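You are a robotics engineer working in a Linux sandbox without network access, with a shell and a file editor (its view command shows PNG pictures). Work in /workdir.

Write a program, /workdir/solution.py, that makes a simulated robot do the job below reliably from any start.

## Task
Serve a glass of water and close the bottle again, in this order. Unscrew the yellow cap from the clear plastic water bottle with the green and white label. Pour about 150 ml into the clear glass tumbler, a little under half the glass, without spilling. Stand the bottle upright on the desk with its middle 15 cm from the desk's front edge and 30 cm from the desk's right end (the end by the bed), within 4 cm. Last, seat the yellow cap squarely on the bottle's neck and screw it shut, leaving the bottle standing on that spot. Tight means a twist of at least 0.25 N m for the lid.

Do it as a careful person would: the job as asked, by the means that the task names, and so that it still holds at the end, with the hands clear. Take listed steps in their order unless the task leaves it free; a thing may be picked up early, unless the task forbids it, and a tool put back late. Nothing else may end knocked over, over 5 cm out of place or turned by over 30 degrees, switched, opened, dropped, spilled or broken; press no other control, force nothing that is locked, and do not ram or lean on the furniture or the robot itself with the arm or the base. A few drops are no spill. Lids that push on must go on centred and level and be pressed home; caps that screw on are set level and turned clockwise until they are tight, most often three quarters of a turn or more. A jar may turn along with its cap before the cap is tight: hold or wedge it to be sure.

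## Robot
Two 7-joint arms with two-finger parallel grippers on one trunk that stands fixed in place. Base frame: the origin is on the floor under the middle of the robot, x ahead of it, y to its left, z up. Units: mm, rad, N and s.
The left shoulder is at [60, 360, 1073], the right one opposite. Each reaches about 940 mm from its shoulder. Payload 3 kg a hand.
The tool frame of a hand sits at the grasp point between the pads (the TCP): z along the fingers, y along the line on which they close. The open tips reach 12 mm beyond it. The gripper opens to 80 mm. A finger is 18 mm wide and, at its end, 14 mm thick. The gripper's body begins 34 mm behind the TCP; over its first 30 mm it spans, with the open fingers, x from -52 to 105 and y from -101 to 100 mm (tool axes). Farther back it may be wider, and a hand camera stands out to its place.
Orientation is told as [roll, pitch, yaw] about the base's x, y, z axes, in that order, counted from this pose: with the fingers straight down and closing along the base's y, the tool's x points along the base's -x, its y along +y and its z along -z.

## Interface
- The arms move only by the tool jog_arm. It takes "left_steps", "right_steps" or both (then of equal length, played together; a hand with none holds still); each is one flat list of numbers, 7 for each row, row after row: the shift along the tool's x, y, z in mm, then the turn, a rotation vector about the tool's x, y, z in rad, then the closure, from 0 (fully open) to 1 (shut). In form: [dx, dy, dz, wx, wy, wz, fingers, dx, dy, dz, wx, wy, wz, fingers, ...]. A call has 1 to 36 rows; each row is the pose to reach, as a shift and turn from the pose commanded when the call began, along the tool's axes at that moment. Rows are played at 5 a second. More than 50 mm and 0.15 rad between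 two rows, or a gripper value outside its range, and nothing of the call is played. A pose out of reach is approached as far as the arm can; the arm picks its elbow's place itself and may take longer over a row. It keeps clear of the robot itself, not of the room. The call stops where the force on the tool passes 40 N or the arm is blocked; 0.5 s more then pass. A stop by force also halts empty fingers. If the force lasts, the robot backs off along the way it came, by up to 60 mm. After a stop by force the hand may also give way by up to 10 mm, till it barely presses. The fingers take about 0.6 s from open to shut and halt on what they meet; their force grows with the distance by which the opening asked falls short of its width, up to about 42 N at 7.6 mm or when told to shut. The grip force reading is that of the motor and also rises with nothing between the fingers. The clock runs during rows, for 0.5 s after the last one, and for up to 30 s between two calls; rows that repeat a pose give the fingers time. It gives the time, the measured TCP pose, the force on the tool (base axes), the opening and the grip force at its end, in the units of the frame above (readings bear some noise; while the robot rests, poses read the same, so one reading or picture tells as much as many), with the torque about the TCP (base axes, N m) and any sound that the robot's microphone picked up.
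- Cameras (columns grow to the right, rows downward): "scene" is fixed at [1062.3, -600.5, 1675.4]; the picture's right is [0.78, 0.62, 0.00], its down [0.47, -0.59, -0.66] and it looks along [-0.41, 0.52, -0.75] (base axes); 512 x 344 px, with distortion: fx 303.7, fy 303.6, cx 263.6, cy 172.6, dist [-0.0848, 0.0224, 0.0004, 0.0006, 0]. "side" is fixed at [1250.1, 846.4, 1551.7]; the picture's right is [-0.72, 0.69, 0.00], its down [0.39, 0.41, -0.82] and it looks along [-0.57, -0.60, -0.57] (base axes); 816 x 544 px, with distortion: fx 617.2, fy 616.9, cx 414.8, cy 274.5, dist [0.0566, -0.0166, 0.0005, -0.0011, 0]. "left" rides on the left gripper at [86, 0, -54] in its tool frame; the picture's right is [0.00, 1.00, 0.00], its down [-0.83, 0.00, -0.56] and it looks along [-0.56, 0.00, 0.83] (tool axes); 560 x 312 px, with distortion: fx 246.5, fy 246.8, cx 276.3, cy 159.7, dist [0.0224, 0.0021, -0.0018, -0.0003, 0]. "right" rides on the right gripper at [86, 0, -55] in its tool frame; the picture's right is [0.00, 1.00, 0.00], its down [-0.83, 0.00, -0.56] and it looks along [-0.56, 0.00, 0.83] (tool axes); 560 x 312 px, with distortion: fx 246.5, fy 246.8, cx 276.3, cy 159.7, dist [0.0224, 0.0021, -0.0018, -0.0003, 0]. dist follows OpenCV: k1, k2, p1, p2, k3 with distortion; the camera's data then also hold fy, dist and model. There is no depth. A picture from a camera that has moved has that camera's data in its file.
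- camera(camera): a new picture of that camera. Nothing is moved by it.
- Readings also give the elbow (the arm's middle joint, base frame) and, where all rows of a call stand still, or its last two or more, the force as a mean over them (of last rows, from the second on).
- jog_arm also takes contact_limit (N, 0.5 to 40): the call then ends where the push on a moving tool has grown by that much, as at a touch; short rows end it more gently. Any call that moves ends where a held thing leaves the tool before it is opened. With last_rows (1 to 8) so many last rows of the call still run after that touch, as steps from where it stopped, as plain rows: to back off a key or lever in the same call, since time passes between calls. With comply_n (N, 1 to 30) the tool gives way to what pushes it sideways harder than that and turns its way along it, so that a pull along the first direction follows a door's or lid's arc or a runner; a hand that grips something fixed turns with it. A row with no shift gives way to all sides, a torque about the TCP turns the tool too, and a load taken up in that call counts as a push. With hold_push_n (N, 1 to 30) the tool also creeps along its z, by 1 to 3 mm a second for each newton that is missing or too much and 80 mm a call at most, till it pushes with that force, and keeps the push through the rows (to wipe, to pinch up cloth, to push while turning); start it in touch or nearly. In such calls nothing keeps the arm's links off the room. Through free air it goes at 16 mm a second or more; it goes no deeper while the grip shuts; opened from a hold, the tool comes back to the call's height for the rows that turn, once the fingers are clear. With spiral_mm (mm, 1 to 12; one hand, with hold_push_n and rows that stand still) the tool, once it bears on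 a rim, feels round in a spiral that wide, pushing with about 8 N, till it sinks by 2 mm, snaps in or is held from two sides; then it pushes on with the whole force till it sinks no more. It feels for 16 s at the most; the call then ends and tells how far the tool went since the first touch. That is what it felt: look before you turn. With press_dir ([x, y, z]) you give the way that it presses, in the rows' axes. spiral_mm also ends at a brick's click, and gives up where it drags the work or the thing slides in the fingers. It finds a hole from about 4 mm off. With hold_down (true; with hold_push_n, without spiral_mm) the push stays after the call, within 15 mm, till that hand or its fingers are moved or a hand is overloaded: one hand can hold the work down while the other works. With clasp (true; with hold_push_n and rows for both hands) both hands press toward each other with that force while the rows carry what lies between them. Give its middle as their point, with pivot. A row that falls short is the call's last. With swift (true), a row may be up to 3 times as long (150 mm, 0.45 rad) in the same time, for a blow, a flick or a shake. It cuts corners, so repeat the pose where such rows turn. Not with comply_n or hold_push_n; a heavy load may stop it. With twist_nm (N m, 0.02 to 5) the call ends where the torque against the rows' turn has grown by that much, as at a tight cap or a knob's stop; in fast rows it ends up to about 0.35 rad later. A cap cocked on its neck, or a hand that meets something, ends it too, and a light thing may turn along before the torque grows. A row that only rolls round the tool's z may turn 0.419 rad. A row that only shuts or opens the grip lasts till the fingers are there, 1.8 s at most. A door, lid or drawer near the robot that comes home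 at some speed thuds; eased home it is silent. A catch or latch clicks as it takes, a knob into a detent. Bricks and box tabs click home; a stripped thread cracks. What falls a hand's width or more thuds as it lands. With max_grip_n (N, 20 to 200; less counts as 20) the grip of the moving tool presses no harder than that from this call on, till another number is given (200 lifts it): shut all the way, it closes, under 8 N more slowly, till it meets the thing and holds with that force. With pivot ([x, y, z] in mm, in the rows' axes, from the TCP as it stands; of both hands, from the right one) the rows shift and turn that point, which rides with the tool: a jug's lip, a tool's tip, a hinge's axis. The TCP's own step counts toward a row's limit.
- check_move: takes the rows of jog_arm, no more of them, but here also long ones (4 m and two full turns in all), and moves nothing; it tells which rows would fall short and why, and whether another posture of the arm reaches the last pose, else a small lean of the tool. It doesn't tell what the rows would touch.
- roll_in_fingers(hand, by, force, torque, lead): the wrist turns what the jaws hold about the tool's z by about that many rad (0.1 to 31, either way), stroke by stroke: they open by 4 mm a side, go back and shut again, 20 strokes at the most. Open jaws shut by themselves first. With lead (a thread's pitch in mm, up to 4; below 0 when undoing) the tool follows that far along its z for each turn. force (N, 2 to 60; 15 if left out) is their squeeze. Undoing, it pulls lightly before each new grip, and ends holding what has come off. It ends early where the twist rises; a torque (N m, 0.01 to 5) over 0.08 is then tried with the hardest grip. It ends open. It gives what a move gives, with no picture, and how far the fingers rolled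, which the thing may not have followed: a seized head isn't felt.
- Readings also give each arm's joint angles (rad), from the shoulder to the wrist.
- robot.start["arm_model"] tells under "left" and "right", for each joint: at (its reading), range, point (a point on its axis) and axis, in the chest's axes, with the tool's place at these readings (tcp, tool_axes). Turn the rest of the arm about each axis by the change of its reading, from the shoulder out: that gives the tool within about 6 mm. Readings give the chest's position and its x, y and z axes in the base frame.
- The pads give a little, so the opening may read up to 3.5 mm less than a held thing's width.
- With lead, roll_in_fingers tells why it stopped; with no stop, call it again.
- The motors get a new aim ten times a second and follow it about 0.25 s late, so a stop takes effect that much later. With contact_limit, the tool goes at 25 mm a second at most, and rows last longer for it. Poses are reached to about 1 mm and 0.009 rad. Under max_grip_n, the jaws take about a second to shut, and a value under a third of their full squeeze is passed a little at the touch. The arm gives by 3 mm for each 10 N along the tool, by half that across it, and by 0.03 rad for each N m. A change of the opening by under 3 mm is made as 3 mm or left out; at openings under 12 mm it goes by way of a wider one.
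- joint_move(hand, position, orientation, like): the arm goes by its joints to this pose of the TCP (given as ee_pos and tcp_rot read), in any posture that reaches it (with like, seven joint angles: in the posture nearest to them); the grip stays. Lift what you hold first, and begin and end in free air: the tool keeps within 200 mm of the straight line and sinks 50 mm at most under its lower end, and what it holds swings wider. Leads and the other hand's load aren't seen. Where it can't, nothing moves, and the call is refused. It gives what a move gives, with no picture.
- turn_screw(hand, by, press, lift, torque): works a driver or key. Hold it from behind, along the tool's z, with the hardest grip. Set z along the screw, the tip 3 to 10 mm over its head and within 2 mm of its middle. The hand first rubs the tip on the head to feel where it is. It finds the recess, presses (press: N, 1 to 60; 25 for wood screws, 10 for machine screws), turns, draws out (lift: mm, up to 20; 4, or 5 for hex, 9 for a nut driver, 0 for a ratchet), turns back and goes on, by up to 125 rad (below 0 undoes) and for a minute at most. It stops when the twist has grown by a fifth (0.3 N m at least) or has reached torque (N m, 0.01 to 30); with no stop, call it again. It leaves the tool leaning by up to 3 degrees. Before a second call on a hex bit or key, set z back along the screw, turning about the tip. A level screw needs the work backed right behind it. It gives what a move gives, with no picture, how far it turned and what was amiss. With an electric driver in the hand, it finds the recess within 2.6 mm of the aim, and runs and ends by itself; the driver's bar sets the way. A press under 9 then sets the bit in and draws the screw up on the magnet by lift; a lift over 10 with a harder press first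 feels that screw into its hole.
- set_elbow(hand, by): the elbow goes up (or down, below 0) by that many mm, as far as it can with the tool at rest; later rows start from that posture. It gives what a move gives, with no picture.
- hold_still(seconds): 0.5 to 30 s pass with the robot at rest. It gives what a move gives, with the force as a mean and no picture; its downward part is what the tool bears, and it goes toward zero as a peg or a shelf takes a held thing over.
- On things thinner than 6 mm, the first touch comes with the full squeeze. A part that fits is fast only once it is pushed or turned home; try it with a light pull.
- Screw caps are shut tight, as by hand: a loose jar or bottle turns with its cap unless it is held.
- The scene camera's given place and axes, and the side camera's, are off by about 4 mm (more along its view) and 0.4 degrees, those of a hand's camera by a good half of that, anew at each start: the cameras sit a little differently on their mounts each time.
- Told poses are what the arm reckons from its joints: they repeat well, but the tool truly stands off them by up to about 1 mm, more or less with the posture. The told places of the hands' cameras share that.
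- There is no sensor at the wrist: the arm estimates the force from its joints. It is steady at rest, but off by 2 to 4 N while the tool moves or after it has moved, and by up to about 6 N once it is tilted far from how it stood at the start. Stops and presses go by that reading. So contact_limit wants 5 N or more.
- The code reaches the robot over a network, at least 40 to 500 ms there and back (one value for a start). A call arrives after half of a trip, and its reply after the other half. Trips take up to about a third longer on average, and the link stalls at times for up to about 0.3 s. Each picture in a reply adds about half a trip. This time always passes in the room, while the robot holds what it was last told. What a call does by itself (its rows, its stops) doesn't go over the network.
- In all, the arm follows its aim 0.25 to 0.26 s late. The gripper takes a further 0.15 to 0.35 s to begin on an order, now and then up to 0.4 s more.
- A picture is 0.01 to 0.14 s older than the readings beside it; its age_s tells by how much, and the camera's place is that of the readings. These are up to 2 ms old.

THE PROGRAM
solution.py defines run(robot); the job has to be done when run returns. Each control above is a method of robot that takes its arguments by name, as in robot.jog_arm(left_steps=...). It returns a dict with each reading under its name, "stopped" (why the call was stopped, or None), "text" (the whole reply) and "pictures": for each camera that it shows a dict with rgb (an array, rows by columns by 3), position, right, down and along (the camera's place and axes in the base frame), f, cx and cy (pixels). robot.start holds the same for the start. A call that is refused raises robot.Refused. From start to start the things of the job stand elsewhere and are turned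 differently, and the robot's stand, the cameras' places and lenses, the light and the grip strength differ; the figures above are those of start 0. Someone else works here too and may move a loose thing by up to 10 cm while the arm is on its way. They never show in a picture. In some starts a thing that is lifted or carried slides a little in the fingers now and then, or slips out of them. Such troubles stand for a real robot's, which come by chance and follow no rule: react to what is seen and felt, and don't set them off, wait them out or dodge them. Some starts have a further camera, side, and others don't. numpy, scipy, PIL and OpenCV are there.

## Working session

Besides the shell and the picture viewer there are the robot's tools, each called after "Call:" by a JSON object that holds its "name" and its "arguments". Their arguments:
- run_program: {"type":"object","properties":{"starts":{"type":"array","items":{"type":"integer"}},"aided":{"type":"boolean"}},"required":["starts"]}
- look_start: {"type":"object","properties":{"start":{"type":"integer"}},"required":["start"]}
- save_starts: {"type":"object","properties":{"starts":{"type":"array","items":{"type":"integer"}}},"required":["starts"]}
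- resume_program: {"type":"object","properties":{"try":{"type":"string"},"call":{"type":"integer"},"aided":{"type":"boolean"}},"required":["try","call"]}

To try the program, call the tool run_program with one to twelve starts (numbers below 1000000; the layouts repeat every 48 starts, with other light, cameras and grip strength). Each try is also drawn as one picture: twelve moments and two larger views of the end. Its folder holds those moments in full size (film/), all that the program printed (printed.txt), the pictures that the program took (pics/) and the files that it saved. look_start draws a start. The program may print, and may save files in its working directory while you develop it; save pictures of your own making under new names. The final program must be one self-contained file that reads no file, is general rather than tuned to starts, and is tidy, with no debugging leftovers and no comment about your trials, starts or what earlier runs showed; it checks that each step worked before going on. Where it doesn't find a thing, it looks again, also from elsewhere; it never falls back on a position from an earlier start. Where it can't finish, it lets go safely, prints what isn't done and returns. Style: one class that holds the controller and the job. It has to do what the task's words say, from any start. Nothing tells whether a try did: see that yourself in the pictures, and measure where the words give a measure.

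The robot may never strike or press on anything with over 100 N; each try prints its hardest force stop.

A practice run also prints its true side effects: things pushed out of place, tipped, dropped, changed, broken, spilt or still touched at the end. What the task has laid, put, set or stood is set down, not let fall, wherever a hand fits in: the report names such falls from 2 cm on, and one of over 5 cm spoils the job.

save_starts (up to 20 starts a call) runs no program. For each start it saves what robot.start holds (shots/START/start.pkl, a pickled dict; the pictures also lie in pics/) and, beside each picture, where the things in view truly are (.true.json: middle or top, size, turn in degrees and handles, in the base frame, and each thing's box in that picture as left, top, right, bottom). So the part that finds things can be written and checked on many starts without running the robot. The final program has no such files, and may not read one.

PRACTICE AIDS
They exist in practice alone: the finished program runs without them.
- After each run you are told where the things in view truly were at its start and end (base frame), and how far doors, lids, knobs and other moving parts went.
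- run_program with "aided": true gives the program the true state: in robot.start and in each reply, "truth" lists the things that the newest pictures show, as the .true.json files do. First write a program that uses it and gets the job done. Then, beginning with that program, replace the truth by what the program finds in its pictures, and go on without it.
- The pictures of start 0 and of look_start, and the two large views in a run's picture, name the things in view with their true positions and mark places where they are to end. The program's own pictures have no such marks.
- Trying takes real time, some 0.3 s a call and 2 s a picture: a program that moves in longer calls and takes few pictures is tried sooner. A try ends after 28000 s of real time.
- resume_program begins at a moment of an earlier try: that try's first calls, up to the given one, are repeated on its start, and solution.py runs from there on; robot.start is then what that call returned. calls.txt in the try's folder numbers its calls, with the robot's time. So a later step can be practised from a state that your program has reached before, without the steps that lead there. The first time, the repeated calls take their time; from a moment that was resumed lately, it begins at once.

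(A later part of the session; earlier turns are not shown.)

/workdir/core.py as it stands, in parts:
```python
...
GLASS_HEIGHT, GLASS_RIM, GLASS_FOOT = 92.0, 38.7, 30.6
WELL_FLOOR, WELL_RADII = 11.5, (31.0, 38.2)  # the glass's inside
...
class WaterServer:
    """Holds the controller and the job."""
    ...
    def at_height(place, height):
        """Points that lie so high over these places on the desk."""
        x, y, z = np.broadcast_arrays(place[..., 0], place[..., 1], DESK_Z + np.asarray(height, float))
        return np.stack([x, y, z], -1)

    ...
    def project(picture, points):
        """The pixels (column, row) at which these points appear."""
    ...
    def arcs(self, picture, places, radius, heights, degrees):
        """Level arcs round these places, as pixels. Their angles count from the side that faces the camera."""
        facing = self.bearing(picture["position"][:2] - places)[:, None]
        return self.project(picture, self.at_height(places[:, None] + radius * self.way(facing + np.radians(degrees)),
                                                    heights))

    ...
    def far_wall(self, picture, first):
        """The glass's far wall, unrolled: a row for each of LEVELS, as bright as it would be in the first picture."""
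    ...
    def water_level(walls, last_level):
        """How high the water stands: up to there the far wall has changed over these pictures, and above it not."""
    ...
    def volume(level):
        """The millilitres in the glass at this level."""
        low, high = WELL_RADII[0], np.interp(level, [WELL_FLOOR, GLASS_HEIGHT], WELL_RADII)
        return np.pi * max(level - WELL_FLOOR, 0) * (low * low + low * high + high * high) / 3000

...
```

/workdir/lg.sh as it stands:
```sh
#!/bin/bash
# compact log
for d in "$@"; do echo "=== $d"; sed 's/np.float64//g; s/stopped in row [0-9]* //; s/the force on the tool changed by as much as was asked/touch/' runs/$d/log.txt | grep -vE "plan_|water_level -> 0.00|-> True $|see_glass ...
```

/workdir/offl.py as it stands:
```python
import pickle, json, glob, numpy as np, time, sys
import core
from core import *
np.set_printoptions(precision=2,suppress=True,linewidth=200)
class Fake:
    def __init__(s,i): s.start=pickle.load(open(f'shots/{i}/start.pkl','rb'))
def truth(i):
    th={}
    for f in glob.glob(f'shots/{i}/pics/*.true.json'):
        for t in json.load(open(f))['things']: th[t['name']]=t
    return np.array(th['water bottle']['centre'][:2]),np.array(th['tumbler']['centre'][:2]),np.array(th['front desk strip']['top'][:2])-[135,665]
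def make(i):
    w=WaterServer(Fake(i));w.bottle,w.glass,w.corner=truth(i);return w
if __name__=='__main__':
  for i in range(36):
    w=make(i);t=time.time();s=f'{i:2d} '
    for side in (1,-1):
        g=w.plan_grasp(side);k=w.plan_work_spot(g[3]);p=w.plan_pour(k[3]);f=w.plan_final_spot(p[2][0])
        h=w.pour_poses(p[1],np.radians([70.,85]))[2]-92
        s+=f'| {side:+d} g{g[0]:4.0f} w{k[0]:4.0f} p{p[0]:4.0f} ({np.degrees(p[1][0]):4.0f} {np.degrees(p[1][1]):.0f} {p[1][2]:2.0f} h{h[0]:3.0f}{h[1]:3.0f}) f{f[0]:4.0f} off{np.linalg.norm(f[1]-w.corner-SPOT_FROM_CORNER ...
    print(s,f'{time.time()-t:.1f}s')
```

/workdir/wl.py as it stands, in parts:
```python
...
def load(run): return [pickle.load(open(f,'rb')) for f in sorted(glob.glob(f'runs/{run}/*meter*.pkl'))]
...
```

```bash
cd /workdir && sed -n 300,600p src/f_job.py; cat dev1.py
```

```text
        """Tips the bottle towards the glass, or back. Returns why it was stopped, or None."""
        positions, axes, _ = self.pour_poses(self.pour_plan, np.linspace(self.tilt, tilt, 40))
        stopped = self.glide(LEFT, positions, axes, speed, turn_speed)
        self.tilt = np.arccos(min(self.held_bottle(*self.pose(LEFT))[1][2, 2], 1)) if stopped else tilt
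        return stopped

    def tip_back(self):
        if self.tilt and all(self.tip(0.0, 120, 0.5) for _ in range(3)):
            raise RuntimeError("the bottle cannot be tipped back")

    # ---------------------------------------------------------------- handling the cap

    def unscrew(self, place):
        """Turns the cap off the neck, which is at this place, and lifts it."""
        self.closure[RIGHT] = 0.35
        if not self.go_right(self.at_height(place, CAP_HOLD_HEIGHT + 20), self.cap_yaws()):
            raise RuntimeError("the right hand finds no way to the cap")
        for _ in range(4):
            if self.move(RIGHT, (self.at_height(place, CAP_HOLD_HEIGHT), self.from_above(self.right_attitude()[0])),
                         speed=25, contact_limit=8) and self.pose(RIGHT)[0][2] > DESK_Z + CAP_HOLD_HEIGHT + 7:
                self.shift(RIGHT, 10 * UP, speed=25)
                continue
            self.roll(-9.0, 1.5, -THREAD_PITCH)
            if self.holds_cap():
                self.grip(RIGHT, 1.0, CAP_GRIP_N)
            stopped = self.shift(RIGHT, 24 * UP, speed=25, contact_limit=10)
            if self.see_gap(self.picture(RIGHT), place) > SEATED_GAP + 2 and not (stopped and self.holds_cap()):
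                self.cap = place
                return
            self.grip(RIGHT, 0.35)
        raise RuntimeError("the cap does not come off")

    def carry_cap(self, goal, yaws, lean=0.0):
        """Carries the cap to a point. Tells if it is still held; if not, notes where it was lost."""
        stopped = self.glide(RIGHT, *self.plan_cap_route(goal, yaws, lean), 170, 0.7)
        if stopped or not self.holds_cap():
            self.cap = self.pose(RIGHT)[0][:2]
        return not stopped and self.holds_cap()

    def put_cap_down(self, place):
        """Lays the held cap on the desk. Tells if it got there in the fingers."""
        own_yaw, lean = self.right_attitude()
        lean = lean if abs(lean) > 0.2 else 0.0
        yaws = own_yaw + np.array([0, -0.8, 0.8, -1.6, 1.6, -2.4, 2.4])
        arrived = self.carry_cap(self.at_height(place, self.pinch_height(lean) + 11), yaws, lean)
        if arrived:
            self.shift(RIGHT, -11 * UP, speed=12, contact_limit=5)
            self.cap = place
        elif self.holds_cap():
            return False
        arrived = arrived and self.holds_cap()
        self.grip(RIGHT, 0.3)
        self.shift(RIGHT, -(LOOK_HEIGHT - CAP_HEIGHT / 2) * self.pose(RIGHT)[1][:, 2], speed=70)
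        return arrived

    def pick_cap(self, leans):
        """Takes the cap from the desk, leaning the hand as little as there is room for. Tells if there was room."""
        self.closure[RIGHT] = 0.3
        plan = self.plan_pick(leans)
        if plan is None:
            return False
        way, yaw, lean = plan
        self.travel(RIGHT, *way, speed=240, turn_speed=0.7)
        if self.sight_cap(14) or lean:
            position, axes = self.at_height(self.cap, self.pinch_height(lean)), self.from_above(yaw, lean)
            self.travel(RIGHT, (position - 17 * axes[:, 2], axes), speed=60)
            self.move(RIGHT, (position, axes), speed=25, contact_limit=8)
            self.grip(RIGHT, 1.0, CAP_GRIP_N)
            if not self.holds_cap():
                self.grip(RIGHT, 0.3)
            self.shift(RIGHT, -(15 if self.holds_cap() else 35) * axes[:, 2], speed=70)
        return True

    def turn_cap_over(self):
        """Rolls the upturned cap onto its edge with one swing of the hand, and on over it with a second one."""
        way, yaw = self.plan_flip()
        before, after = (self.from_above(yaw, lean) for lean in FLIP_LEANS)
        self.travel(RIGHT, *way, speed=240, turn_speed=0.7)
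        self.sight_cap(14)
        low = self.at_height(self.cap, self.pinch_height(FLIP_LEANS[0]))
        for _ in range(2):
            self.move(RIGHT, (low + 4 * UP, before), speed=60)
            self.move(RIGHT, (low, before), speed=25, contact_limit=8)
            self.grip(RIGHT, 1.0, CAP_GRIP_N)
            self.move(RIGHT, (low + 16 * UP, before), (low + 16 * UP, after), speed=60)
            self.move(RIGHT, (low, after), speed=12, contact_limit=5)
            self.grip(RIGHT, 0.5)
            low = low - np.append(9 * self.way(yaw), 0)  # where the cap has come to stand
            self.move(RIGHT, (low + 6 * UP, after), speed=60)
        self.cap = low[:2] + 9 * self.way(yaw)
        self.travel(RIGHT, (low + 40 * UP, after), (self.at_height(self.cap, 56), before), speed=70)

    def make_room(self):
        """Stands the bottle far to the left of the fallen cap, so that the left arm is out of the way."""
        cap = self.cap
        self.bring_to(lambda: self.plan_free_spot(lambda places: places[:, 1] > cap[1] + 260))
        self.set_down()

    def lay_cap_aside(self, side_up=None):
        """Gets the cap to lie with its top up where the right hand can take it while the bottle is on its spot."""
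        for _ in range(10):
            rest = self.plan_cap_rest()
            laid = self.holds_cap() and self.put_cap_down(rest)
            if self.holds_cap():
                continue
            self.closure[RIGHT] = 0.3
            if not (laid and side_up and self.sight_cap(14)):
                crowded = self.bottle[1] < self.cap[1] + 240
                side_up = self.find_cap((0, 0) if crowded else (0, 0, -160, 160, 0, -320, 320))
            if side_up == "top" and np.linalg.norm(self.cap - rest) < 45:
                return
            if side_up == "open" and np.linalg.norm(self.cap - rest) < 20:
                self.turn_cap_over()
            elif not (side_up and self.pick_cap((0.0, -0.5, 0.35, -0.9))):
                if self.bottle[1] > self.cap[1] + 240:
                    raise RuntimeError("the cap is out of reach" if side_up else "the cap is not to be seen")
                self.make_room()
        raise RuntimeError("the cap cannot be got ready")

    def seat_cap(self):
        """Brings the held cap to the neck and sets it on the thread. Tells if it sits there."""
        height = (RING_BOTTOM + RING_TOP) / 2 + LOOK_HEIGHT
        if not self.carry_cap(self.at_height(self.bottle, height + 4), self.cap_yaws()):
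            return False
        place, axes = self.bottle, self.from_above(self.right_attitude()[0])
        for _ in range(2):
            seen, clearness = self.see_ring(self.picture(RIGHT), place)
            place = seen if clearness > 0.2 else place
            self.move(RIGHT, (self.at_height(place, height - 4), axes), speed=30)
        for spiral in (0, 6, 10):
            if not self.holds_cap():
                break
            if spiral:
                self.shift(RIGHT, 0 * UP, hold_push_n=6, spiral_mm=spiral)
            else:
                self.move(RIGHT, (self.at_height(place, CAP_HOLD_HEIGHT), axes), speed=12, contact_limit=5)
            if self.holds_cap() and self.see_gap(self.picture(RIGHT), self.pose(RIGHT)[0][:2]) < SEATED_GAP:
                return True
        self.cap = self.bottle
        self.move(RIGHT, (np.append(self.pose(RIGHT)[0][:2], DESK_Z + height), axes), speed=25)
        return False

    def tighten(self):
        """Screws the seated cap shut. Tells if it is; if not, it is off the neck again."""
        tight = False
        for _ in range(3):
            tight = "torque asked" in self.roll(12.0, TIGHT_NM, THREAD_PITCH)
            if tight:
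                break
        self.grip(RIGHT, 0.3)
        self.shift(RIGHT, 34 * UP, speed=60)
        place, clearness, gap = self.sight_shut_cap()
        if tight and gap < SHUT_GAP:
            return True
        self.cap = self.bottle
        if gap < SEATED_GAP + 2 or clearness > 0.45:
            self.unscrew(place)
        return False

    # ---------------------------------------------------------------- the job

    def open_bottle(self):
        def suits(places):
            return self.cap_in_reach(places, 8) & (np.linalg.norm(places - self.corner - SPOT_FROM_CORNER, axis=1) > 60)

        if self.cap is None:
            if (np.linalg.norm(self.plan_free_spot(suits)[1] - self.bottle) > 1
                    or self.gap_to_glass(self.arm_balls(LEFT, self.joints(LEFT))) < 5):
                self.bring_to(lambda: self.plan_free_spot(suits))
                self.set_down()
            self.closure[RIGHT] = 0.35
            self.unscrew(self.centre_over_cap())
        self.lay_cap_aside("top")

    def meter(self):
        """Tips the bottle on in small steps, watching the water rise, till enough of it will have flowed.

        For many onsets of the flow it reckons what would have flowed, and goes by the one that fits the pictures.
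        """
        first = self.picture(RIGHT)
        walls, before, time = [self.far_wall(first, first)], self.poured, self.state["t"]
        onsets = self.tilt + np.arange(0, 0.75, 0.001)
        flowed, misfit, best = np.zeros(len(onsets)), np.zeros(len(onsets)), 0
        for _ in range(60):
            aim = onsets[best] + min(flowed[best] + 60, POUR_ML + 15 - before) / ML_PER_RAD
            step, opening = np.clip(aim - self.tilt, -0.01, 0.035), self.opening(LEFT)
            stopped = self.play(LEFT, *self.pour_poses(self.pour_plan, self.tilt + step * np.array([0.5, 1]))[:2])
            self.tilt += step
            walls.append(self.far_wall(self.picture(RIGHT), first))
            self.level = self.water_level(walls[-3:], self.level)
            flowed += (np.maximum(ML_PER_RAD * (self.tilt - 0.4 * step - onsets) - flowed, 0)
                       * (1 - np.exp((time - self.state["t"]) / FLOW_LAG)))
            misfit = 0.7 * misfit + np.minimum(np.abs(before + flowed - self.volume(self.level)), 25)
            best, time = np.argmin(misfit), self.state["t"]
            flow = max(ML_PER_RAD * (self.tilt - onsets[best]) - flowed[best], 0) / FLOW_LAG
            self.poured = before + flowed[best] + (0.8 * flow if flowed[best] else 0)
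            if stopped or self.opening(LEFT) < opening - 3.2 or self.poured > POUR_ML - 4:
                break
            if self.tilt > LAST_TILT or (self.tilt > np.pi / 2 and not self.level):
                raise RuntimeError("not enough water shows in the glass")

    def pour(self):
        for _ in range(5):
            room, self.pour_plan, postures = self.plan_pour(self.joints(LEFT))
            if room < -2:
                raise RuntimeError("there is no room to tip the bottle over the glass")
            start = self.held_bottle(*self.pour_poses(self.pour_plan, np.zeros(1))[:2])[0][0, :2]
            if not self.carry(start, self.pour_plan[0]):
                continue
            if not self.glass_stays(self.watch_water, postures[::2]):
                continue
            if not self.tip(FIRST_TILT, 90, 0.3) and self.check_hold():
                self.meter()
            self.tip_back()
            if not self.check_hold():
                self.regrip()
            if self.poured > POUR_ML - 15:
                return
        raise RuntimeError("the bottle keeps slipping")

    def stand_on_spot(self):
        self.bring_to(lambda: self.plan_final_spot(self.joints(LEFT)))
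        self.regrip()

    def on_spot(self):
        return np.linalg.norm(self.bottle - self.corner - SPOT_FROM_CORNER) < SPOT_LEEWAY + 7

    def close_bottle(self):
        for _ in range(5):
            if not self.on_spot():
                self.stand_on_spot()
            if self.pick_cap((0.0,)) and self.holds_cap() and self.seat_cap() and self.tighten():
                return
            self.lay_cap_aside()
        raise RuntimeError("the cap does not go on")

    def ground_bottle(self):
        self.tip_back()
        if self.holding and self.steps_done < len(STEPS):
            self.set_down()

    def clear_right(self):
        if self.holds_cap() and self.closure[RIGHT] == 1:
            self.put_cap_down(self.plan_cap_rest())
        if self.glass is not None:
            self.park_right()

    def clear_left(self):
        if self.closure[LEFT] or self.pose(LEFT)[0][2] < DESK_Z + BOTTLE_HEIGHT:
            self.release_bottle()
            self.travel(LEFT, *self.plan_retreat(), speed=90)

    def last_look(self):
        if self.go_to_view(self.bottle, CAP_TOP, 0.9, 200) and self.sight_shut_cap()[1] < 0.4:
            print("The shut bottle no longer shows on its spot.")

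    def work(self):
        self.survey()
        self.take_bottle()
        for step in (self.open_bottle, self.pour, self.stand_on_spot, self.close_bottle)[self.steps_done:]:
            step()
            self.steps_done += 1

    def attempt(self, action):
        """Tells if an action went through, and prints why not."""
        try:
            action()
        except (RuntimeError, self.robot.Refused) as trouble:
            print(f"Trouble: {trouble}.")
            return False
        return True

    def serve(self):
        """Works and lets go. After a trouble it begins afresh with the step that it had come to."""
        for _ in range(3):
            done = self.attempt(self.work)
            standing, right_clear = self.attempt(self.ground_bottle), self.attempt(self.clear_right)
            if not (standing and self.attempt(self.clear_left) and right_clear) or done:
                break
        if done:
            self.attempt(self.last_look)
        else:
            print(f"Not done: {', '.join(STEPS[self.steps_done:])}.")


def run(robot):
    WaterServer(robot).serve()
import pickle, sys, traceback
np.set_printoptions(precision=2,suppress=True,linewidth=200)
LOG=open('log.txt','w')
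def log(*a): print(*a,file=LOG,flush=True)
def short(v):
    if isinstance(v,tuple): return '('+', '.join(short(x) for x in v)+')'
    if isinstance(v,(float,np.floating)): return f'{v:.2f}'
    if isinstance(v,np.ndarray): return str(np.round(v,1)) if v.size<8 else '..'
    if isinstance(v,(list,dict)) or callable(v): return '..'
    return str(v)[:70]
class Base(WaterServer):
    def __init__(s,robot):
        s.truth={};s.n=0;s.depth=0;super().__init__(robot)
    def take_reply(s,r):
        for t in (r.get('truth') or []):
            o=s.truth.get(t['name'])
            if o and t['name']=='tumbler' and np.linalg.norm(np.subtract(o['centre'],t['centre']))>1.8: log('!! GLASS MOVED',o['centre'],t['centre'],s.state.get('t'))
            s.truth[t['name']]=t
        x=' | '.join(l for l in r['text'].split('\n') if not l.startswith(('left_','right_','chest','t:','left joints','right joints','taken')))
        if x and 't' in r: log('   >> t',r['t'],x.replace('; the commanded pose now lies on the row\'s line, as far along as the tool got','').replace('; the commanded pose is now the measured one','')[:230],'L',r['left_ee_pos'],r['left_grip_width'],'R',r['right_ee_pos'],r['right_grip_width'])
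        return super().take_reply(r)
    def picture(s,c,tag=None):
        p=super().picture(c);tag=tag or sys._getframe(1).f_code.co_name;s.n+=1
        pickle.dump(dict(pic=p,st={k:v for k,v in s.state.items() if k not in('text','truth','arm_model')},truth={k:v for k,v in s.truth.items() if k in('water bottle','tumbler','lid','front desk strip')},slide=s.slide,hold=s.held_bottle(*s.pose(LEFT)),own={k:getattr(s,k) for k in('glass','bottle','cap','corner','level','poured','tilt','first_hold')},err={k:v.copy() for k,v in s.mount_error.items()}),open(f'{s.n:03d}_{tag}_{c}.pkl','wb'))
        return p
    def tip_back(s):
        t=s.tilt;super().tip_back()
        if t: s.picture(RIGHT,'after')
    def tc(s,n): return np.array(s.truth[n]['centre'])
    def tell(s,name):
        T=s.truth
        if name=='see_glass' and 'tumbler' in T: return f"true {T['tumbler']['centre'][:2]}"
        if name in('see_cap','see_gap') and 'lid' in T: return f"true {T['lid']['centre']} {T['lid']['tilt']}"
        if name in('sight_bottle','see_ring') and 'water bottle' in T: return f"true {T['water bottle']['centre']} {T['water bottle']['tilt']}"+(f" lid {T['lid']['centre']}" if name=='see_ring' else f" own {np.round(s.bottle,1)}")
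        if name=='sight_held_bottle':
            f,A=s.held_bottle(*s.pose(LEFT));return f"open {s.opening(LEFT)}"+(f" true {np.round(A.T@(s.tc('water bottle')-f)-[0,0,106.5+s.slide],1)} {T['water bottle']['tilt']}" if 'water bottle' in T else '')
        if name=='water_level': return f"tilt {np.degrees(s.tilt):.1f} poured {s.poured:.0f}"
        if name=='centre_over_cap': return f"err {s.mount_error}"
        if name in('meter','pour'): return f"poured {s.poured:.0f} level {s.level} {s.volume(s.level):.0f}"
        return ''
def traced(name):
    def f(s,*a,**k):
        big=not name.startswith(('see_','sight_','water_','plan_'))
        if big: log('  '*s.depth+f"{name} t={s.state['t']}",*map(short,a));s.depth+=1
        try: r=getattr(super(Traced,s),name)(*a,**k)
        finally: s.depth-=big
        x=s.tell(name)
        if not big or r is not None or x: log('  '*s.depth+f"#{s.n} {name} ->",short(r),x)
        return r
    return f
class Traced(Base): pass
for _n in 'see_corner see_glass see_cap see_ring see_gap see_hollow sight_bottle sight_held_bottle water_level plan_grasp plan_pour plan_stand find_glass find_cap centre_over_cap take_bottle set_down regrip carry unscrew put_cap_down pick_cap turn_cap_over lay_cap_aside seat_cap tighten meter pour stand_on_spot close_bottle survey clear_left clear_right park_right'.split(): setattr(Traced,_n,traced(_n))
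def run(robot):
    try: s=Traced(robot);s.serve();print('end',s.steps_done,round(s.poured),s.level)
    except Exception: log(traceback.format_exc());print(traceback.format_exc()[-300:])
```

```bash
cd /workdir && for d in runs/020_*; do echo "$d: $(grep -c regrip $d/log.txt) regrips, $(grep -c Trouble $d/printed.txt) troubles, last t $(grep -o 't=[0-9.]*' $d/log.txt | tail -1) $(tail -1 $d/printed.txt) $(ls $d/*after*.pkl | wc -l) after; $(grep -c '!!' $d/log.txt) moved"; done; ./lg.sh 020_start14 | head -90
```

```text
runs/020_start14: 2 regrips, 0 troubles, last t t=279.0 end 4 152 56.0 1 after; 0 moved
runs/020_start16: 1 regrips, 0 troubles, last t t=252.6 end 4 147 53.0 1 after; 0 moved
runs/020_start17: 1 regrips, 0 troubles, last t t=251.4 end 4 150 54.5 1 after; 0 moved
runs/020_start18: 1 regrips, 0 troubles, last t t=257.3 end 4 151 54.5 1 after; 0 moved
runs/020_start19: 1 regrips, 0 troubles, last t t=201.5 end 4 148 54.5 1 after; 0 moved
runs/020_start20: 1 regrips, 0 troubles, last t t=211.6 end 4 147 53.0 1 after; 0 moved
runs/020_start21: 1 regrips, 0 troubles, last t t=266.9 end 4 151 54.5 1 after; 0 moved
runs/020_start22: 3 regrips, 0 troubles, last t t=253.3 end 4 149 53.5 1 after; 0 moved
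runs/020_start23: 3 regrips, 0 troubles, last t t=296.3 end 4 146 53.5 1 after; 0 moved
runs/020_start24: 1 regrips, 0 troubles, last t t=265.4 end 4 152 55.0 1 after; 0 moved
runs/020_start25: 2 regrips, 0 troubles, last t t=252.0 end 4 151 54.5 1 after; 0 moved
runs/020_start26: 4 regrips, 0 troubles, last t t=323.8 end 4 153 55.5 1 after; 0 moved
=== 020_start14
survey t=0.0
#2 see_corner -> ([ 626.  -520.2], 0.93) 
#3 see_cap -> ([710.4 126.5], 0.77) true [712.0, 126.0, 990.0] 0
#3 see_cap -> ([710.6 127.2], 0.93) true [712.0, 126.0, 990.0] 0
#7 sight_bottle -> True true [712.0, 126.0, 886.0] 0 own [709.5 131.1]
#8 sight_bottle -> True true [712.0, 126.0, 886.0] 0 own [709.8 130.9]
#9 sight_bottle -> True true [712.0, 126.0, 886.0] 0 own [710.8 130. ]
#10 sight_held_bottle -> ([6.5 0.4 0.8], 0.75) open 58.2 true [ 5.  -0.6  0.8] 1
carry t=37.4 [ 776.  -110.2] -1.31
#12 sight_held_bottle -> ([ 6.5 -0.2  1.1], 0.74) open 57.9 true [4.9 0.2 1.4] 1
>> t 55.3 (left hand): touch L [774.6, -106.4, 911.7] 57.9 R [575.8, -28.8, 1008.4] 80.0
#13 see_cap -> ([ 778.6 -117.5], 0.57) true [779.0, -115.0, 990.0] 1
#13 see_gap -> 0.75 true [779.0, -115.0, 990.0] 1
#14 see_cap -> ([ 776.1 -115.4], 0.79) true [779.0, -115.0, 990.0] 1
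#14 see_gap -> 0.03 true [779.0, -115.0, 990.0] 1
#14 centre_over_cap -> [ 778.5 -115.1] err {'left': array([ 0.  , -0.16,  0.  ]), 'right': array([2.4 , 0.35, 0.  ])}
unscrew t=62.0 [ 778.5 -115.1]
>> t 90.4 fingers rolled: -6.807 | strokes: 3 | stopped: it has come off its thread and is still held L [774.8, -106.3, 912.2] 56.6 R [778.4, -115.6, 1002.7] 30.7
#15 see_gap -> inf true [778.0, -115.0, 1023.0] 0
lay_cap_aside t=93.6 top
put_cap_down t=93.6 [ 751.  -405.2]
#16 see_cap -> ([ 752.5 -405.4], 0.50) true [752.0, -406.0, 786.0] 0
carry t=101.7 [662.7 -98.8] -0.85
#18 sight_held_bottle -> ([ 6.5  1.9 -0.7], 0.77) open 56.6 true [ 5.   0.7 -1. ] 0
#20 sight_held_bottle -> ([ 6.5 -0.3  0.1], 0.70) open 56.6 true [ 5.8  0.3 -0.2] 60
#31 water_level -> 18.50 tilt 80.1 poured 0
#32 water_level -> 21.50 tilt 80.7 poured 33
#33 water_level -> 24.00 tilt 81.9 poured 40
#34 water_level -> 29.50 tilt 83.0 poured 49
#35 water_level -> 34.50 tilt 83.8 poured 67
#36 water_level -> 39.50 tilt 84.8 poured 85
#37 water_level -> 43.00 tilt 85.7 poured 102
#38 water_level -> 49.00 tilt 86.4 poured 119
#39 water_level -> 52.00 tilt 86.4 poured 136
#40 water_level -> 56.00 tilt 86.4 poured 144
#40 meter -> None poured 152 level 56.0 152
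#42 sight_held_bottle -> ([ 6.5  0.1 -1.5], 0.73) open 56.6 true [ 6.1 -0.1 -1.6] 0
#42 pour -> None poured 152 level 56.0 152
carry t=154.2 [ 764.6 -218.8] -1.16
#43 sight_held_bottle -> ([ 6.5  0.1 -5.2], 0.96) open 56.6 true [ 5.5  0.7 -5.6] 1
regrip t=167.1
>> t 169.8 (left hand): touch L [763.1, -215.0, 917.6] 56.6 R [433.2, -228.5, 1265.0] 55.4
#44 sight_bottle -> True true [766.0, -222.0, 886.0] 0 own [ 763.8 -219.2]
#45 sight_bottle -> True true [766.0, -222.0, 886.0] 0 own [ 764.5 -219.9]
#46 sight_held_bottle -> ([5.3 0.1 0.5], 0.78) open 57.0 true [3.4 0.2 0.7] 0
#47 sight_held_bottle -> ([ 5.3 -0.3  0.8], 0.82) open 56.6 true [ 3.3 -0.   0.4] 1
regrip t=184.5
>> t 187.2 (left hand): touch L [763.1, -216.0, 911.7] 56.6 R [449.5, -82.6, 1157.5] 55.4
#48 sight_bottle -> True true [768.0, -223.0, 886.0] 0 own [ 765.2 -219.7]
#49 sight_bottle -> True true [768.0, -223.0, 886.0] 0 own [ 765.7 -219.8]
#50 sight_held_bottle -> ([5.6 0.1 0.7], 0.81) open 57.0 true [3.9 0.7 0.7] 0
#51 see_cap -> ([ 751.8 -405. ], 0.99) true [752.0, -406.0, 786.0] 0
>> t 210.2 heard: thud | (right hand): the held thing left the tool L [764.2, -215.9, 911.8] 56.6 R [746.4, -384.3, 957.1] 7.7
#51 seat_cap -> False 
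lay_cap_aside t=210.2
find_cap t=210.2 (0, 0)
#52 see_cap -> ([ 750.5 -405.5], 0.76) true [750.0, -406.0, 786.0] 0
#53 see_cap -> ([ 750.8 -405.6], 0.89) true [750.0, -406.0, 786.0] 0
#53 see_hollow -> False 
#53 find_cap -> top 
#54 see_cap -> ([ 750.7 -405. ], 0.99) true [750.0, -406.0, 786.0] 0
#55 see_ring -> ([ 768.1 -222.4], 0.65) true [767.0, -223.0, 887.0] 0 lid [766.0, -220.0, 1020.0]
#56 see_ring -> ([ 768.1 -222.6], 0.68) true [767.0, -223.0, 887.0] 0 lid [768.0, -222.0, 1012.0]
>> t 237.1 (right hand): touch L [764.1, -215.7, 911.7] 56.6 R [768.2, -222.7, 999.8] 30.7
#57 see_gap -> 4.04 true [768.0, -223.0, 993.0] 0
>> t 274.1 fingers rolled: 4.049 | strokes: 5 | stopped: the twist at the wrist rose to the torque asked for L [764.2, -215.7, 911.7] 56.6 R [767.8, -223.0, 996.5] 47.7
#58 see_cap -> ([ 767.4 -223.1], 0.84) true [768.0, -223.0, 990.0] 0
#58 see_gap -> 0.03 true [768.0, -223.0, 990.0] 0
#59 see_cap -> ([ 767.7 -221.3], 0.66) true [768.0, -223.0, 990.0] 0
#59 see_gap -> 0.42 true [768.0, -223.0, 990.0] 0
```

```bash
cd /workdir && cat wl.py | head -60; cat ed.py; ls runs/020_start14 | head -80
```

```text
import pickle,glob,numpy as np,sys,cv2
from core import *
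class R: pass
r=R();r.start=pickle.load(open('shots/4/start.pkl','rb'));w=WaterServer(r)
def load(run): return [pickle.load(open(f,'rb')) for f in sorted(glob.glob(f'runs/{run}/*meter*.pkl'))]
if __name__=='__main__':
    D=load(sys.argv[1]);w.glass=D[0]['own']['glass'];idx=eval(sys.argv[2]);rows=[];walls=[]
    for k in idx:
        p=D[k]['pic'];u,v=w.project(p,w.at_height(w.glass,55)).astype(int)
        im=np.pad(p['rgb'],((100,100),(100,100),(0,0)))[v+100-75:v+100+65,u+100-55:u+100+55]
        im=cv2.resize(im,None,fx=2.4,fy=2.4,interpolation=cv2.INTER_CUBIC);cv2.putText(im,f"{k} {np.degrees(D[k]['own']['tilt']):.1f}",(3,14),0,.5,(255,0,0),1)
        wl=np.clip(np.exp(w.far_wall(p,D[0]['pic']))-25,0,255).astype(np.uint8)[::-1];wl=cv2.resize(wl,(im.shape[1],152),interpolation=cv2.INTER_NEAREST)
        rows.append(np.vstack([im,wl]))
    n=(len(rows)+1)//2;rows+=[0*rows[0]]*(2*n-len(rows))
    cv2.imwrite('/tmp/wl.png',np.vstack([np.hstack(rows[:n]),np.hstack(rows[n:])])[...,::-1])
def sub(f,a,b,n=1):
    s=open(f).read();assert s.count(a)>=1,(f,a);assert n==0 or s.count(a)==n,(f,a,s.count(a));open(f,'w').write(s.replace(a,b))
A,B,C,D,E_,F='src/a_head.py','src/b_geom.py','src/c_ctrl.py','src/d_plan.py','src/e_see.py','src/f_job.py'
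001_look_down_right.pkl
002_look_down_right.pkl
003_look_down_left.pkl
004_find_glass_right.pkl
005_find_glass_right.pkl
006_glass_stays_right.pkl
007_sight_bottle_left.pkl
008_sight_bottle_left.pkl
009_sight_bottle_left.pkl
010_sight_held_bottle_left.pkl
011_glass_stays_right.pkl
012_sight_held_bottle_left.pkl
013_sight_shut_cap_right.pkl
014_sight_shut_cap_right.pkl
015_unscrew_right.pkl
016_sight_cap_right.pkl
017_glass_stays_right.pkl
018_sight_held_bottle_left.pkl
019_glass_stays_right.pkl
020_sight_held_bottle_left.pkl
021_meter_right.pkl
022_meter_right.pkl
023_meter_right.pkl
024_meter_right.pkl
025_meter_right.pkl
026_meter_right.pkl
027_meter_right.pkl
028_meter_right.pkl
029_meter_right.pkl
030_meter_right.pkl
031_meter_right.pkl
032_meter_right.pkl
033_meter_right.pkl
034_meter_right.pkl
035_meter_right.pkl
036_meter_right.pkl
037_meter_right.pkl
038_meter_right.pkl
039_meter_right.pkl
040_meter_right.pkl
041_after_right.pkl
042_sight_held_bottle_left.pkl
043_sight_held_bottle_left.pkl
044_sight_bottle_left.pkl
045_sight_bottle_left.pkl
046_sight_held_bottle_left.pkl
047_sight_held_bottle_left.pkl
048_sight_bottle_left.pkl
049_sight_bottle_left.pkl
050_sight_held_bottle_left.pkl
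051_sight_cap_right.pkl
052_sight_cap_right.pkl
053_sight_cap_right.pkl
054_sight_cap_right.pkl
055_seat_cap_right.pkl
056_seat_cap_right.pkl
057_seat_cap_right.pkl
058_sight_shut_cap_right.pkl
059_sight_shut_cap_right.pkl
calls.txt
film
film.png
log.txt
pics
printed.txt
solution.py
```

```bash
cd /workdir && cat > af.py <<'EOF'
import pickle,glob,numpy as np,sys,cv2
from core import *
class R: pass
r=R();r.start=pickle.load(open('shots/4/start.pkl','rb'));w=WaterServer(r)
rows=[]
for run in sorted(glob.glob(sys.argv[1])):
    M=sorted(glob.glob(f'{run}/*meter*.pkl'));A=sorted(glob.glob(f'{run}/*after*.pkl'))
    if not A: continue
    D0=pickle.load(open(M[0],'rb'));D=pickle.load(open(A[-1],'rb'));DL=pickle.load(open(M[-1],'rb'))
    w.glass=D0['own']['glass'];p=D['pic']
    walls=[w.far_wall(d['pic'],D0['pic']) for d in (D0,DL,D)]
    u,v=w.project(p,w.at_height(w.glass,50)).astype(int)
    S=3.0
    im=np.pad(p['rgb'],((100,100),(100,100),(0,0)))[v+100-62:v+100+62,u+100-50:u+100+50]
    im=cv2.resize(im,None,fx=S,fy=S,interpolation=cv2.INTER_CUBIC)
    for lev,col in ((55.5,(255,0,0)),):
        rad=np.interp(lev,[WELL_FLOOR,GLASS_HEIGHT],WELL_RADII)
        c=w.arcs(p,w.glass[None],rad,lev,np.arange(0,360,20))[0]
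        for q in c: cv2.circle(im,tuple(np.round((q-[u-50,v-62]+.5)*S-.5).astype(int)),1,col,-1)
    cv2.putText(im,run[9:],(3,14),0,.5,(255,0,0),1)
    print(run,'last',DL['own']['level'],'after(vs first)',w.water_level([walls[0],walls[2]],52),'vs last',w.water_level([walls[1],walls[2]],D['own']['level']),round(w.volume(w.water_level([walls[0],walls[2]],52))))
    rows.append(im)
n=4;rows+=[0*rows[0]]*(-len(rows)%n)
cv2.imwrite('/tmp/af.png',np.vstack([np.hstack(rows[i:i+n]) for i in range(0,len(rows),n)])[...,::-1])
EOF
python3 af.py 'runs/020_*'
```

```text
runs/020_start14 last 52.0 after(vs first) 51.5 vs last 62.5 135
runs/020_start16 last 49.5 after(vs first) 52.0 vs last 52.5 137
runs/020_start17 last 51.0 after(vs first) 55.0 vs last 54.5 149
runs/020_start18 last 51.0 after(vs first) 55.5 vs last 53.0 150
runs/020_start19 last 51.5 after(vs first) 53.0 vs last 50.5 141
runs/020_start20 last 51.5 after(vs first) 53.0 vs last 53.0 141
runs/020_start21 last 51.0 after(vs first) 55.5 vs last 53.0 150
runs/020_start22 last 51.5 after(vs first) 53.5 vs last 53.5 143
runs/020_start23 last 48.5 after(vs first) 52.0 vs last 52.0 137
runs/020_start24 last 52.0 after(vs first) 55.5 vs last 53.5 150
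runs/020_start25 last 52.0 after(vs first) 54.5 vs last 53.0 147
runs/020_start26 last 51.5 after(vs first) 55.5 vs last 52.5 150
```

View /tmp/af.png

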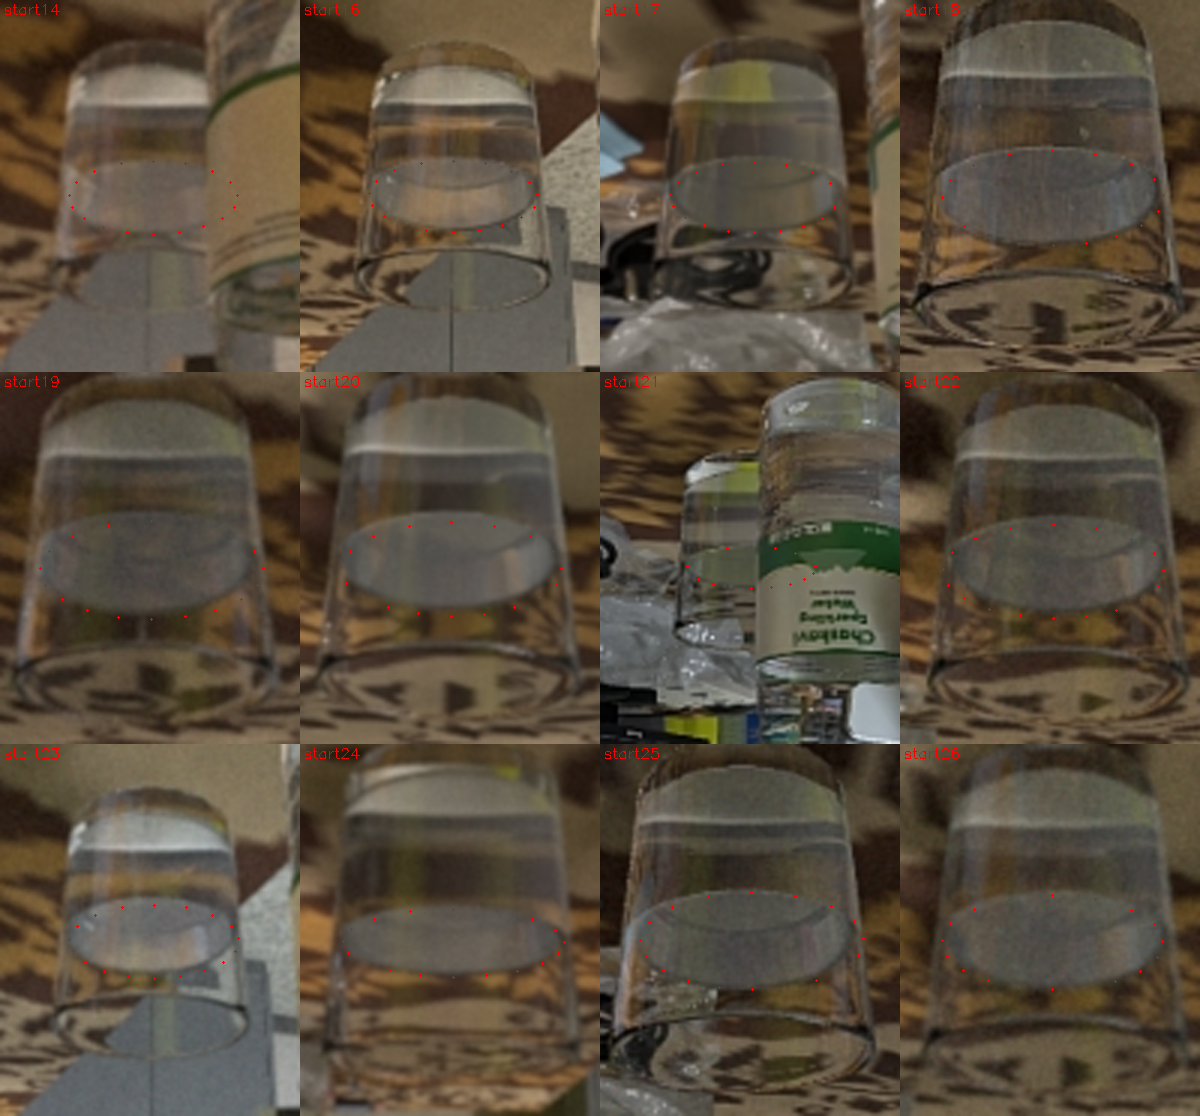

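View /workdir/runs/020_start26/film.png

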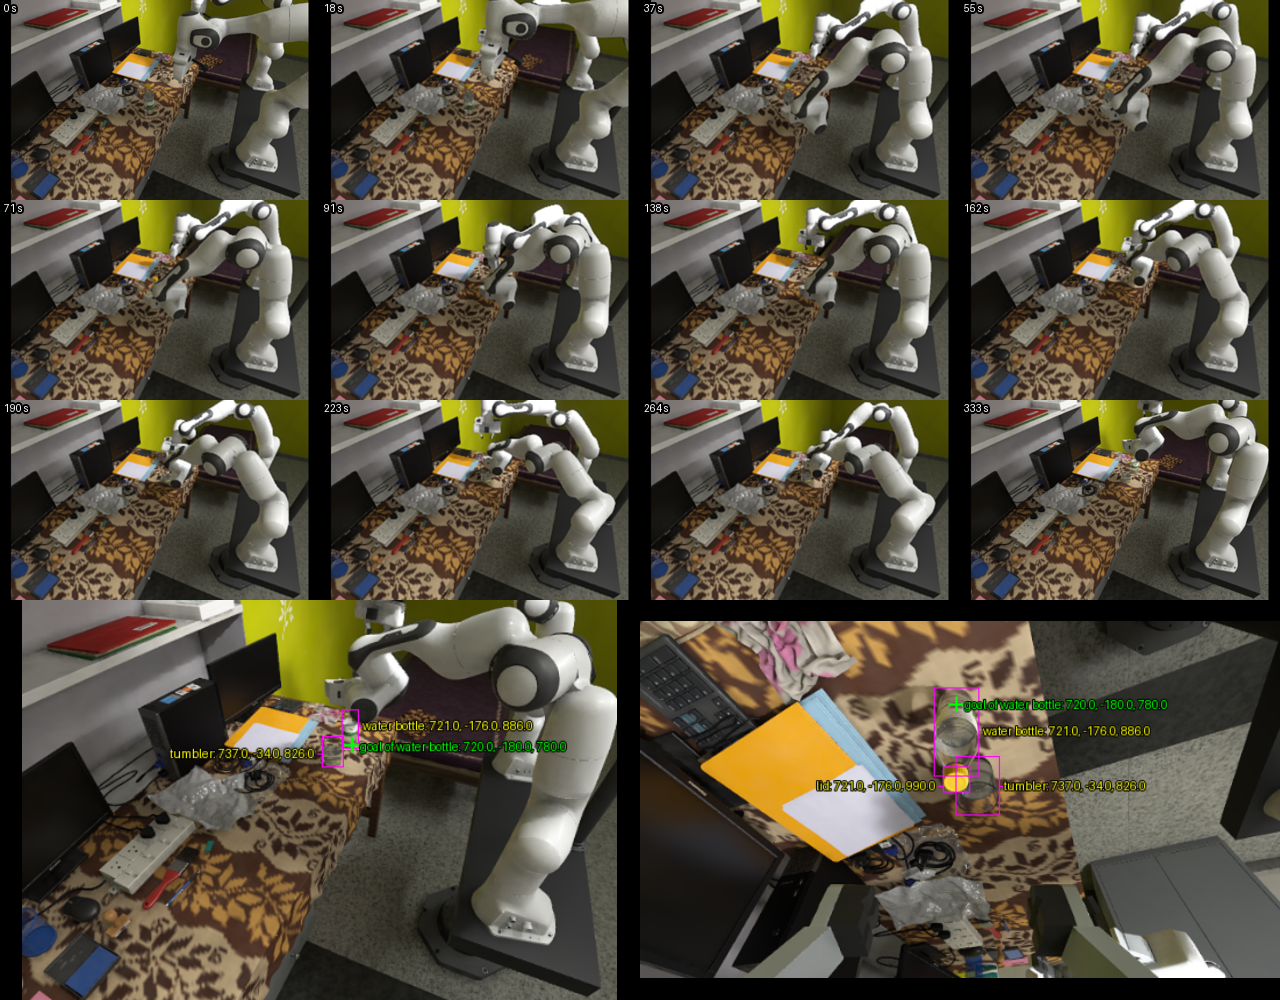

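```bash
cd /workdir && python3 build.py && python3 - <<'EOF'
import re
s=open('solution.py').read()
for n in re.findall(r'def (\w+)',s):
    if len(re.findall(r'\b'+n+r'\b',s))<2: print('unused method',n)
head=s.split('class WaterServer')[0]
for n in set(re.findall(r'\b[A-Z][A-Z_]+\b',head)):
    if len(re.findall(r'\b'+n+r'\b',s))<2: print('unused const',n)
for n in set(re.findall(r'self\.(\w+) *=',s)):
    if len(re.findall(r'self\.'+n+r'\b',s))<2: print('unused attr',n)
for i,l in enumerate(s.split('\n')):
    if len(l)>120: print(i+1,len(l))
EOF
python3 -m pyflakes solution.py 2>&1 | head; cat build.py; cat mock.py | head -80
```

```text
unused method __init__
unused method arm_side
48 121
188 121
425 121
510 121
619 123
991 122
python3.13: No module named pyflakes
import sys
parts=['a_head','b_geom','c_ctrl','d_plan','e_see','f_job']
import os
src=''.join(open(f'src/{p}.py').read() for p in parts if os.path.exists(f'src/{p}.py'))
open('core.py','w').write(src)
open('solution.py','w').write(src+''.join('\n\n'+open(f).read() for f in sys.argv[1:]))
"""kinematic stand-in for the robot: checks flow, reach and clearances; no physics, no real pictures"""
import os, pickle, numpy as np, sys, time, traceback, importlib
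from scipy.spatial.transform import Rotation
import core
from core import *
from offl import truth
class Refused(Exception): pass
class Mock:
    Refused=Refused
    def __init__(m,i,events=None):
        m.start=pickle.load(open(f'shots/{i}/start.pkl','rb'));m.w=w=WaterServer(m)
        m.rng=np.random.default_rng(i+int(os.environ.get('SEED',0)));m.limp=False;m.bottle,w.glass,w.corner=truth(i);m.bottle=m.bottle.astype(float)
        m.q={h:w.joints(h) for h in(LEFT,RIGHT)};m.cmd={h:w.pose(h) for h in m.q};m.open={h:80. for h in m.q}
        m.off={h:w.pose(h)[0]-w.links(h,m.q[h])[3] for h in m.q}
        m.t=0;m.calls=0;m.foot=w.at_height(m.bottle,0);m.axes=np.eye(3);m.bheld=None;m.cheld=None;m.capon=True;m.cap=None;m.capaxes=np.eye(3)
        m.worst={};m.bias={h:m.rng.normal(0,2,3)*[1,1,0] for h in m.q};m.vol=0;m.onset=np.radians(77);m.events=events or {};m.notes=[]
        m.start.update(m.reply(None))
    def pose(m,h):
        f,_,_,t=m.w.links(h,m.q[h]);return t+m.off[h],f[6]
    def cappos(m): return m.foot+m.axes[:,2]*210 if m.capon else m.cap
    def truth(m):
        tl=lambda A:round(np.degrees(np.arccos(np.clip(A[2,2],-1,1))))
        return [dict(name='water bottle',centre=list(m.foot+m.axes[:,2]*106.5),tilt=tl(m.axes)),dict(name='tumbler',centre=[*m.w.glass,826.],tilt=0),dict(name='lid',centre=list(m.cappos()),tilt=tl(m.axes if m.capon else m.capaxes)),dict(name='front desk strip',top=[*(m.w.corner+[135,665]),780])]
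    def reply(m,stop,**k):
        m.calls+=1;r=dict(stopped=stop,text=stop or '',t=round(m.t,1),truth=m.truth(),**k)
        for h in m.q:
            p,A=m.pose(h);r[h+'_ee_pos']=np.round(p,1).tolist();r[h+'_tcp_rot']=Rotation.from_matrix(A@FINGERS_DOWN).as_euler('xyz').tolist();r[h+'_joint angles']=m.q[h].tolist();r[h+'_grip_width']=m.open[h];r[h+'_finger_force']=0;r[h+'_contact_force']=[0,0,0];r[h+'_mean force']=[0,0,m.vol/102]
        return r
    def note(m,k,v):
        if v<m.worst.get(k,(1e9,))[0]:
            f=sys._getframe();names=[]
            while f: names.append(f.f_code.co_name);f=f.f_back
            m.worst[k]=(round(float(v)),'<'.join([n for n in names if n not in('note','step','jog_arm','play','move','travel','glide','shift','serve','run','<module>','go','joint_move','swing','f')][:2]))
    def step(m,h):
        w=m.w;p,A=m.pose(h)
        if h==LEFT and m.bheld: m.foot=p+A@m.bheld[0];m.axes=A@m.bheld[1];m.axes[2,2]>.999 and m.note('bedge',m.foot[0]-w.corner[0])
        if h==RIGHT and m.cheld: m.cap=p+A@m.cheld[0];m.capaxes=A@m.cheld[1];m.note('capedge',(m.cap[:2]-w.corner).min());m.note('capglass',np.linalg.norm(m.cap[:2]-w.glass))
        B=w.arm_balls(h,m.q[h]);B[:,:3]+=m.off[h];o=RIGHT if h==LEFT else LEFT;O=w.arm_balls(o,m.q[o]);O[:,:3]+=m.off[o];bb=w.placed(BOTTLE_BALLS,m.foot,m.axes)
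        m.note(h[0]+'desk',w.gap_to_desk(B));m.note(h[0]+'glass',w.gap_to_glass(B));m.note('arms',w.gap_between(B,O));m.note('bglass',w.gap_to_glass(bb))
        m.note(h[0]+'bottle',w.gap_between(np.delete(B,[28,29,30,31],0),bb))
    def flow(m,dt):
        m.t+=dt;tilt=np.arccos(np.clip(m.axes[2,2],-1,1));eq=np.degrees(tilt-m.onset)*19
        if eq>m.vol and not m.capon: m.vol+=(eq-m.vol)*(1-np.exp(-dt/3.5))
    def fingers(m,h,c):
        p,A=m.pose(h);want=80*(1-c)
        if h==LEFT:
            if m.limp and c>.9: return
            m.limp=False
            near=np.linalg.norm(np.cross(p-m.foot,m.axes[:,2]))<14
            if want<60 and (m.bheld or near): m.bheld=m.bheld or (A.T@(m.foot-p),A.T@m.axes);m.open[h]=58.;return
            if m.bheld: m.bheld=None;m.note('drop',780-m.foot[2]);m.foot[2]=780;m.axes=np.eye(3)
        if not(h==LEFT and not m.capon and False):
            near=np.linalg.norm(p-m.cappos())<15 and h==RIGHT
            if want<32 and near:
                if not m.capon: m.cheld=m.cheld or (A.T@(m.cap-p),A.T@m.capaxes)
                m.open[h]=30.7;return
            if h==RIGHT and m.cheld:
                m.cheld=None;m.note('capdrop',786.5-m.cap[2]);m.cap[2]=786.5
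                if abs(m.capaxes[2,2])>.6: m.capaxes=np.diag([1.,1,1] if m.capaxes[2,2]>0 else [1.,-1,-1])
        m.open[h]=want
    def jog_arm(m,left_steps=None,right_steps=None,contact_limit=None,**k):
        h=LEFT if left_steps else RIGHT;rows=np.array(left_steps or right_steps).reshape(-1,7);assert len(rows)<=36
        p0,A0=m.cmd[h];P=p0+rows[:,:3]@A0.T;AA=A0@Rotation.from_rotvec(rows[:,3:6]).as_matrix();pp,pa=p0,A0;stop=None
        for p,A in zip(P,AA):
            if np.linalg.norm(p-pp)>50.01 or Rotation.from_matrix(A@pa.T).magnitude()>.1501: raise Refused('row too long')
            pp,pa=p,A
        for n,(p,A,c) in enumerate(zip(P,AA,rows[:,6])):
            q,miss=m.w.follow(h,m.q[h],(p-m.off[h])[None,None],A[None,None]);m.q[h]=q[0,0];m.note(h[0]+'miss',-miss[0,0]);m.cmd[h]=(p,A);m.step(h);m.fingers(h,c);m.flow(.2)
            if contact_limit and (h==LEFT and m.bheld and m.foot[2]<779.5 or h==RIGHT and (p[2]<792.5 or m.cheld and np.linalg.norm(m.cap[:2]-m.foot[:2])<20 and m.cap[2]<993.5)): stop='the force on the tool changed by as much as was asked';break
            stop=m.event(h)
            if 'block' in m.events and m.calls>=m.events['block'] and n>=len(P)//2 and len(P)>5: m.events.pop('block');stop='the arm is blocked';m.notes.append(f'blocked {h} in '+'<'.join(f.name for f in traceback.extract_stack()[::-1][2:7] if f.name not in('f','move')))
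            if stop: break
        m.flow(.9);return m.reply(stop)
    def event(m,h):
        e=m.events
        if h==RIGHT and m.cheld and 'cap' in e:
            e['cap'][0]-=1
            if e['cap'][0]<0:
                _,d,flip=e.pop('cap');m.cheld=None;m.cap=np.append(m.cap[:2]+d,786.5);m.capaxes=np.diag([1.,flip,flip]);m.open[h]=5.;m.notes.append(f'cap fell at {m.cap[:2].round()}');return 'the held thing left the tool'
        if h==LEFT and m.bheld and 'bottle' in e and m.foot[2]>790 and m.axes[2,2]>.99:
```

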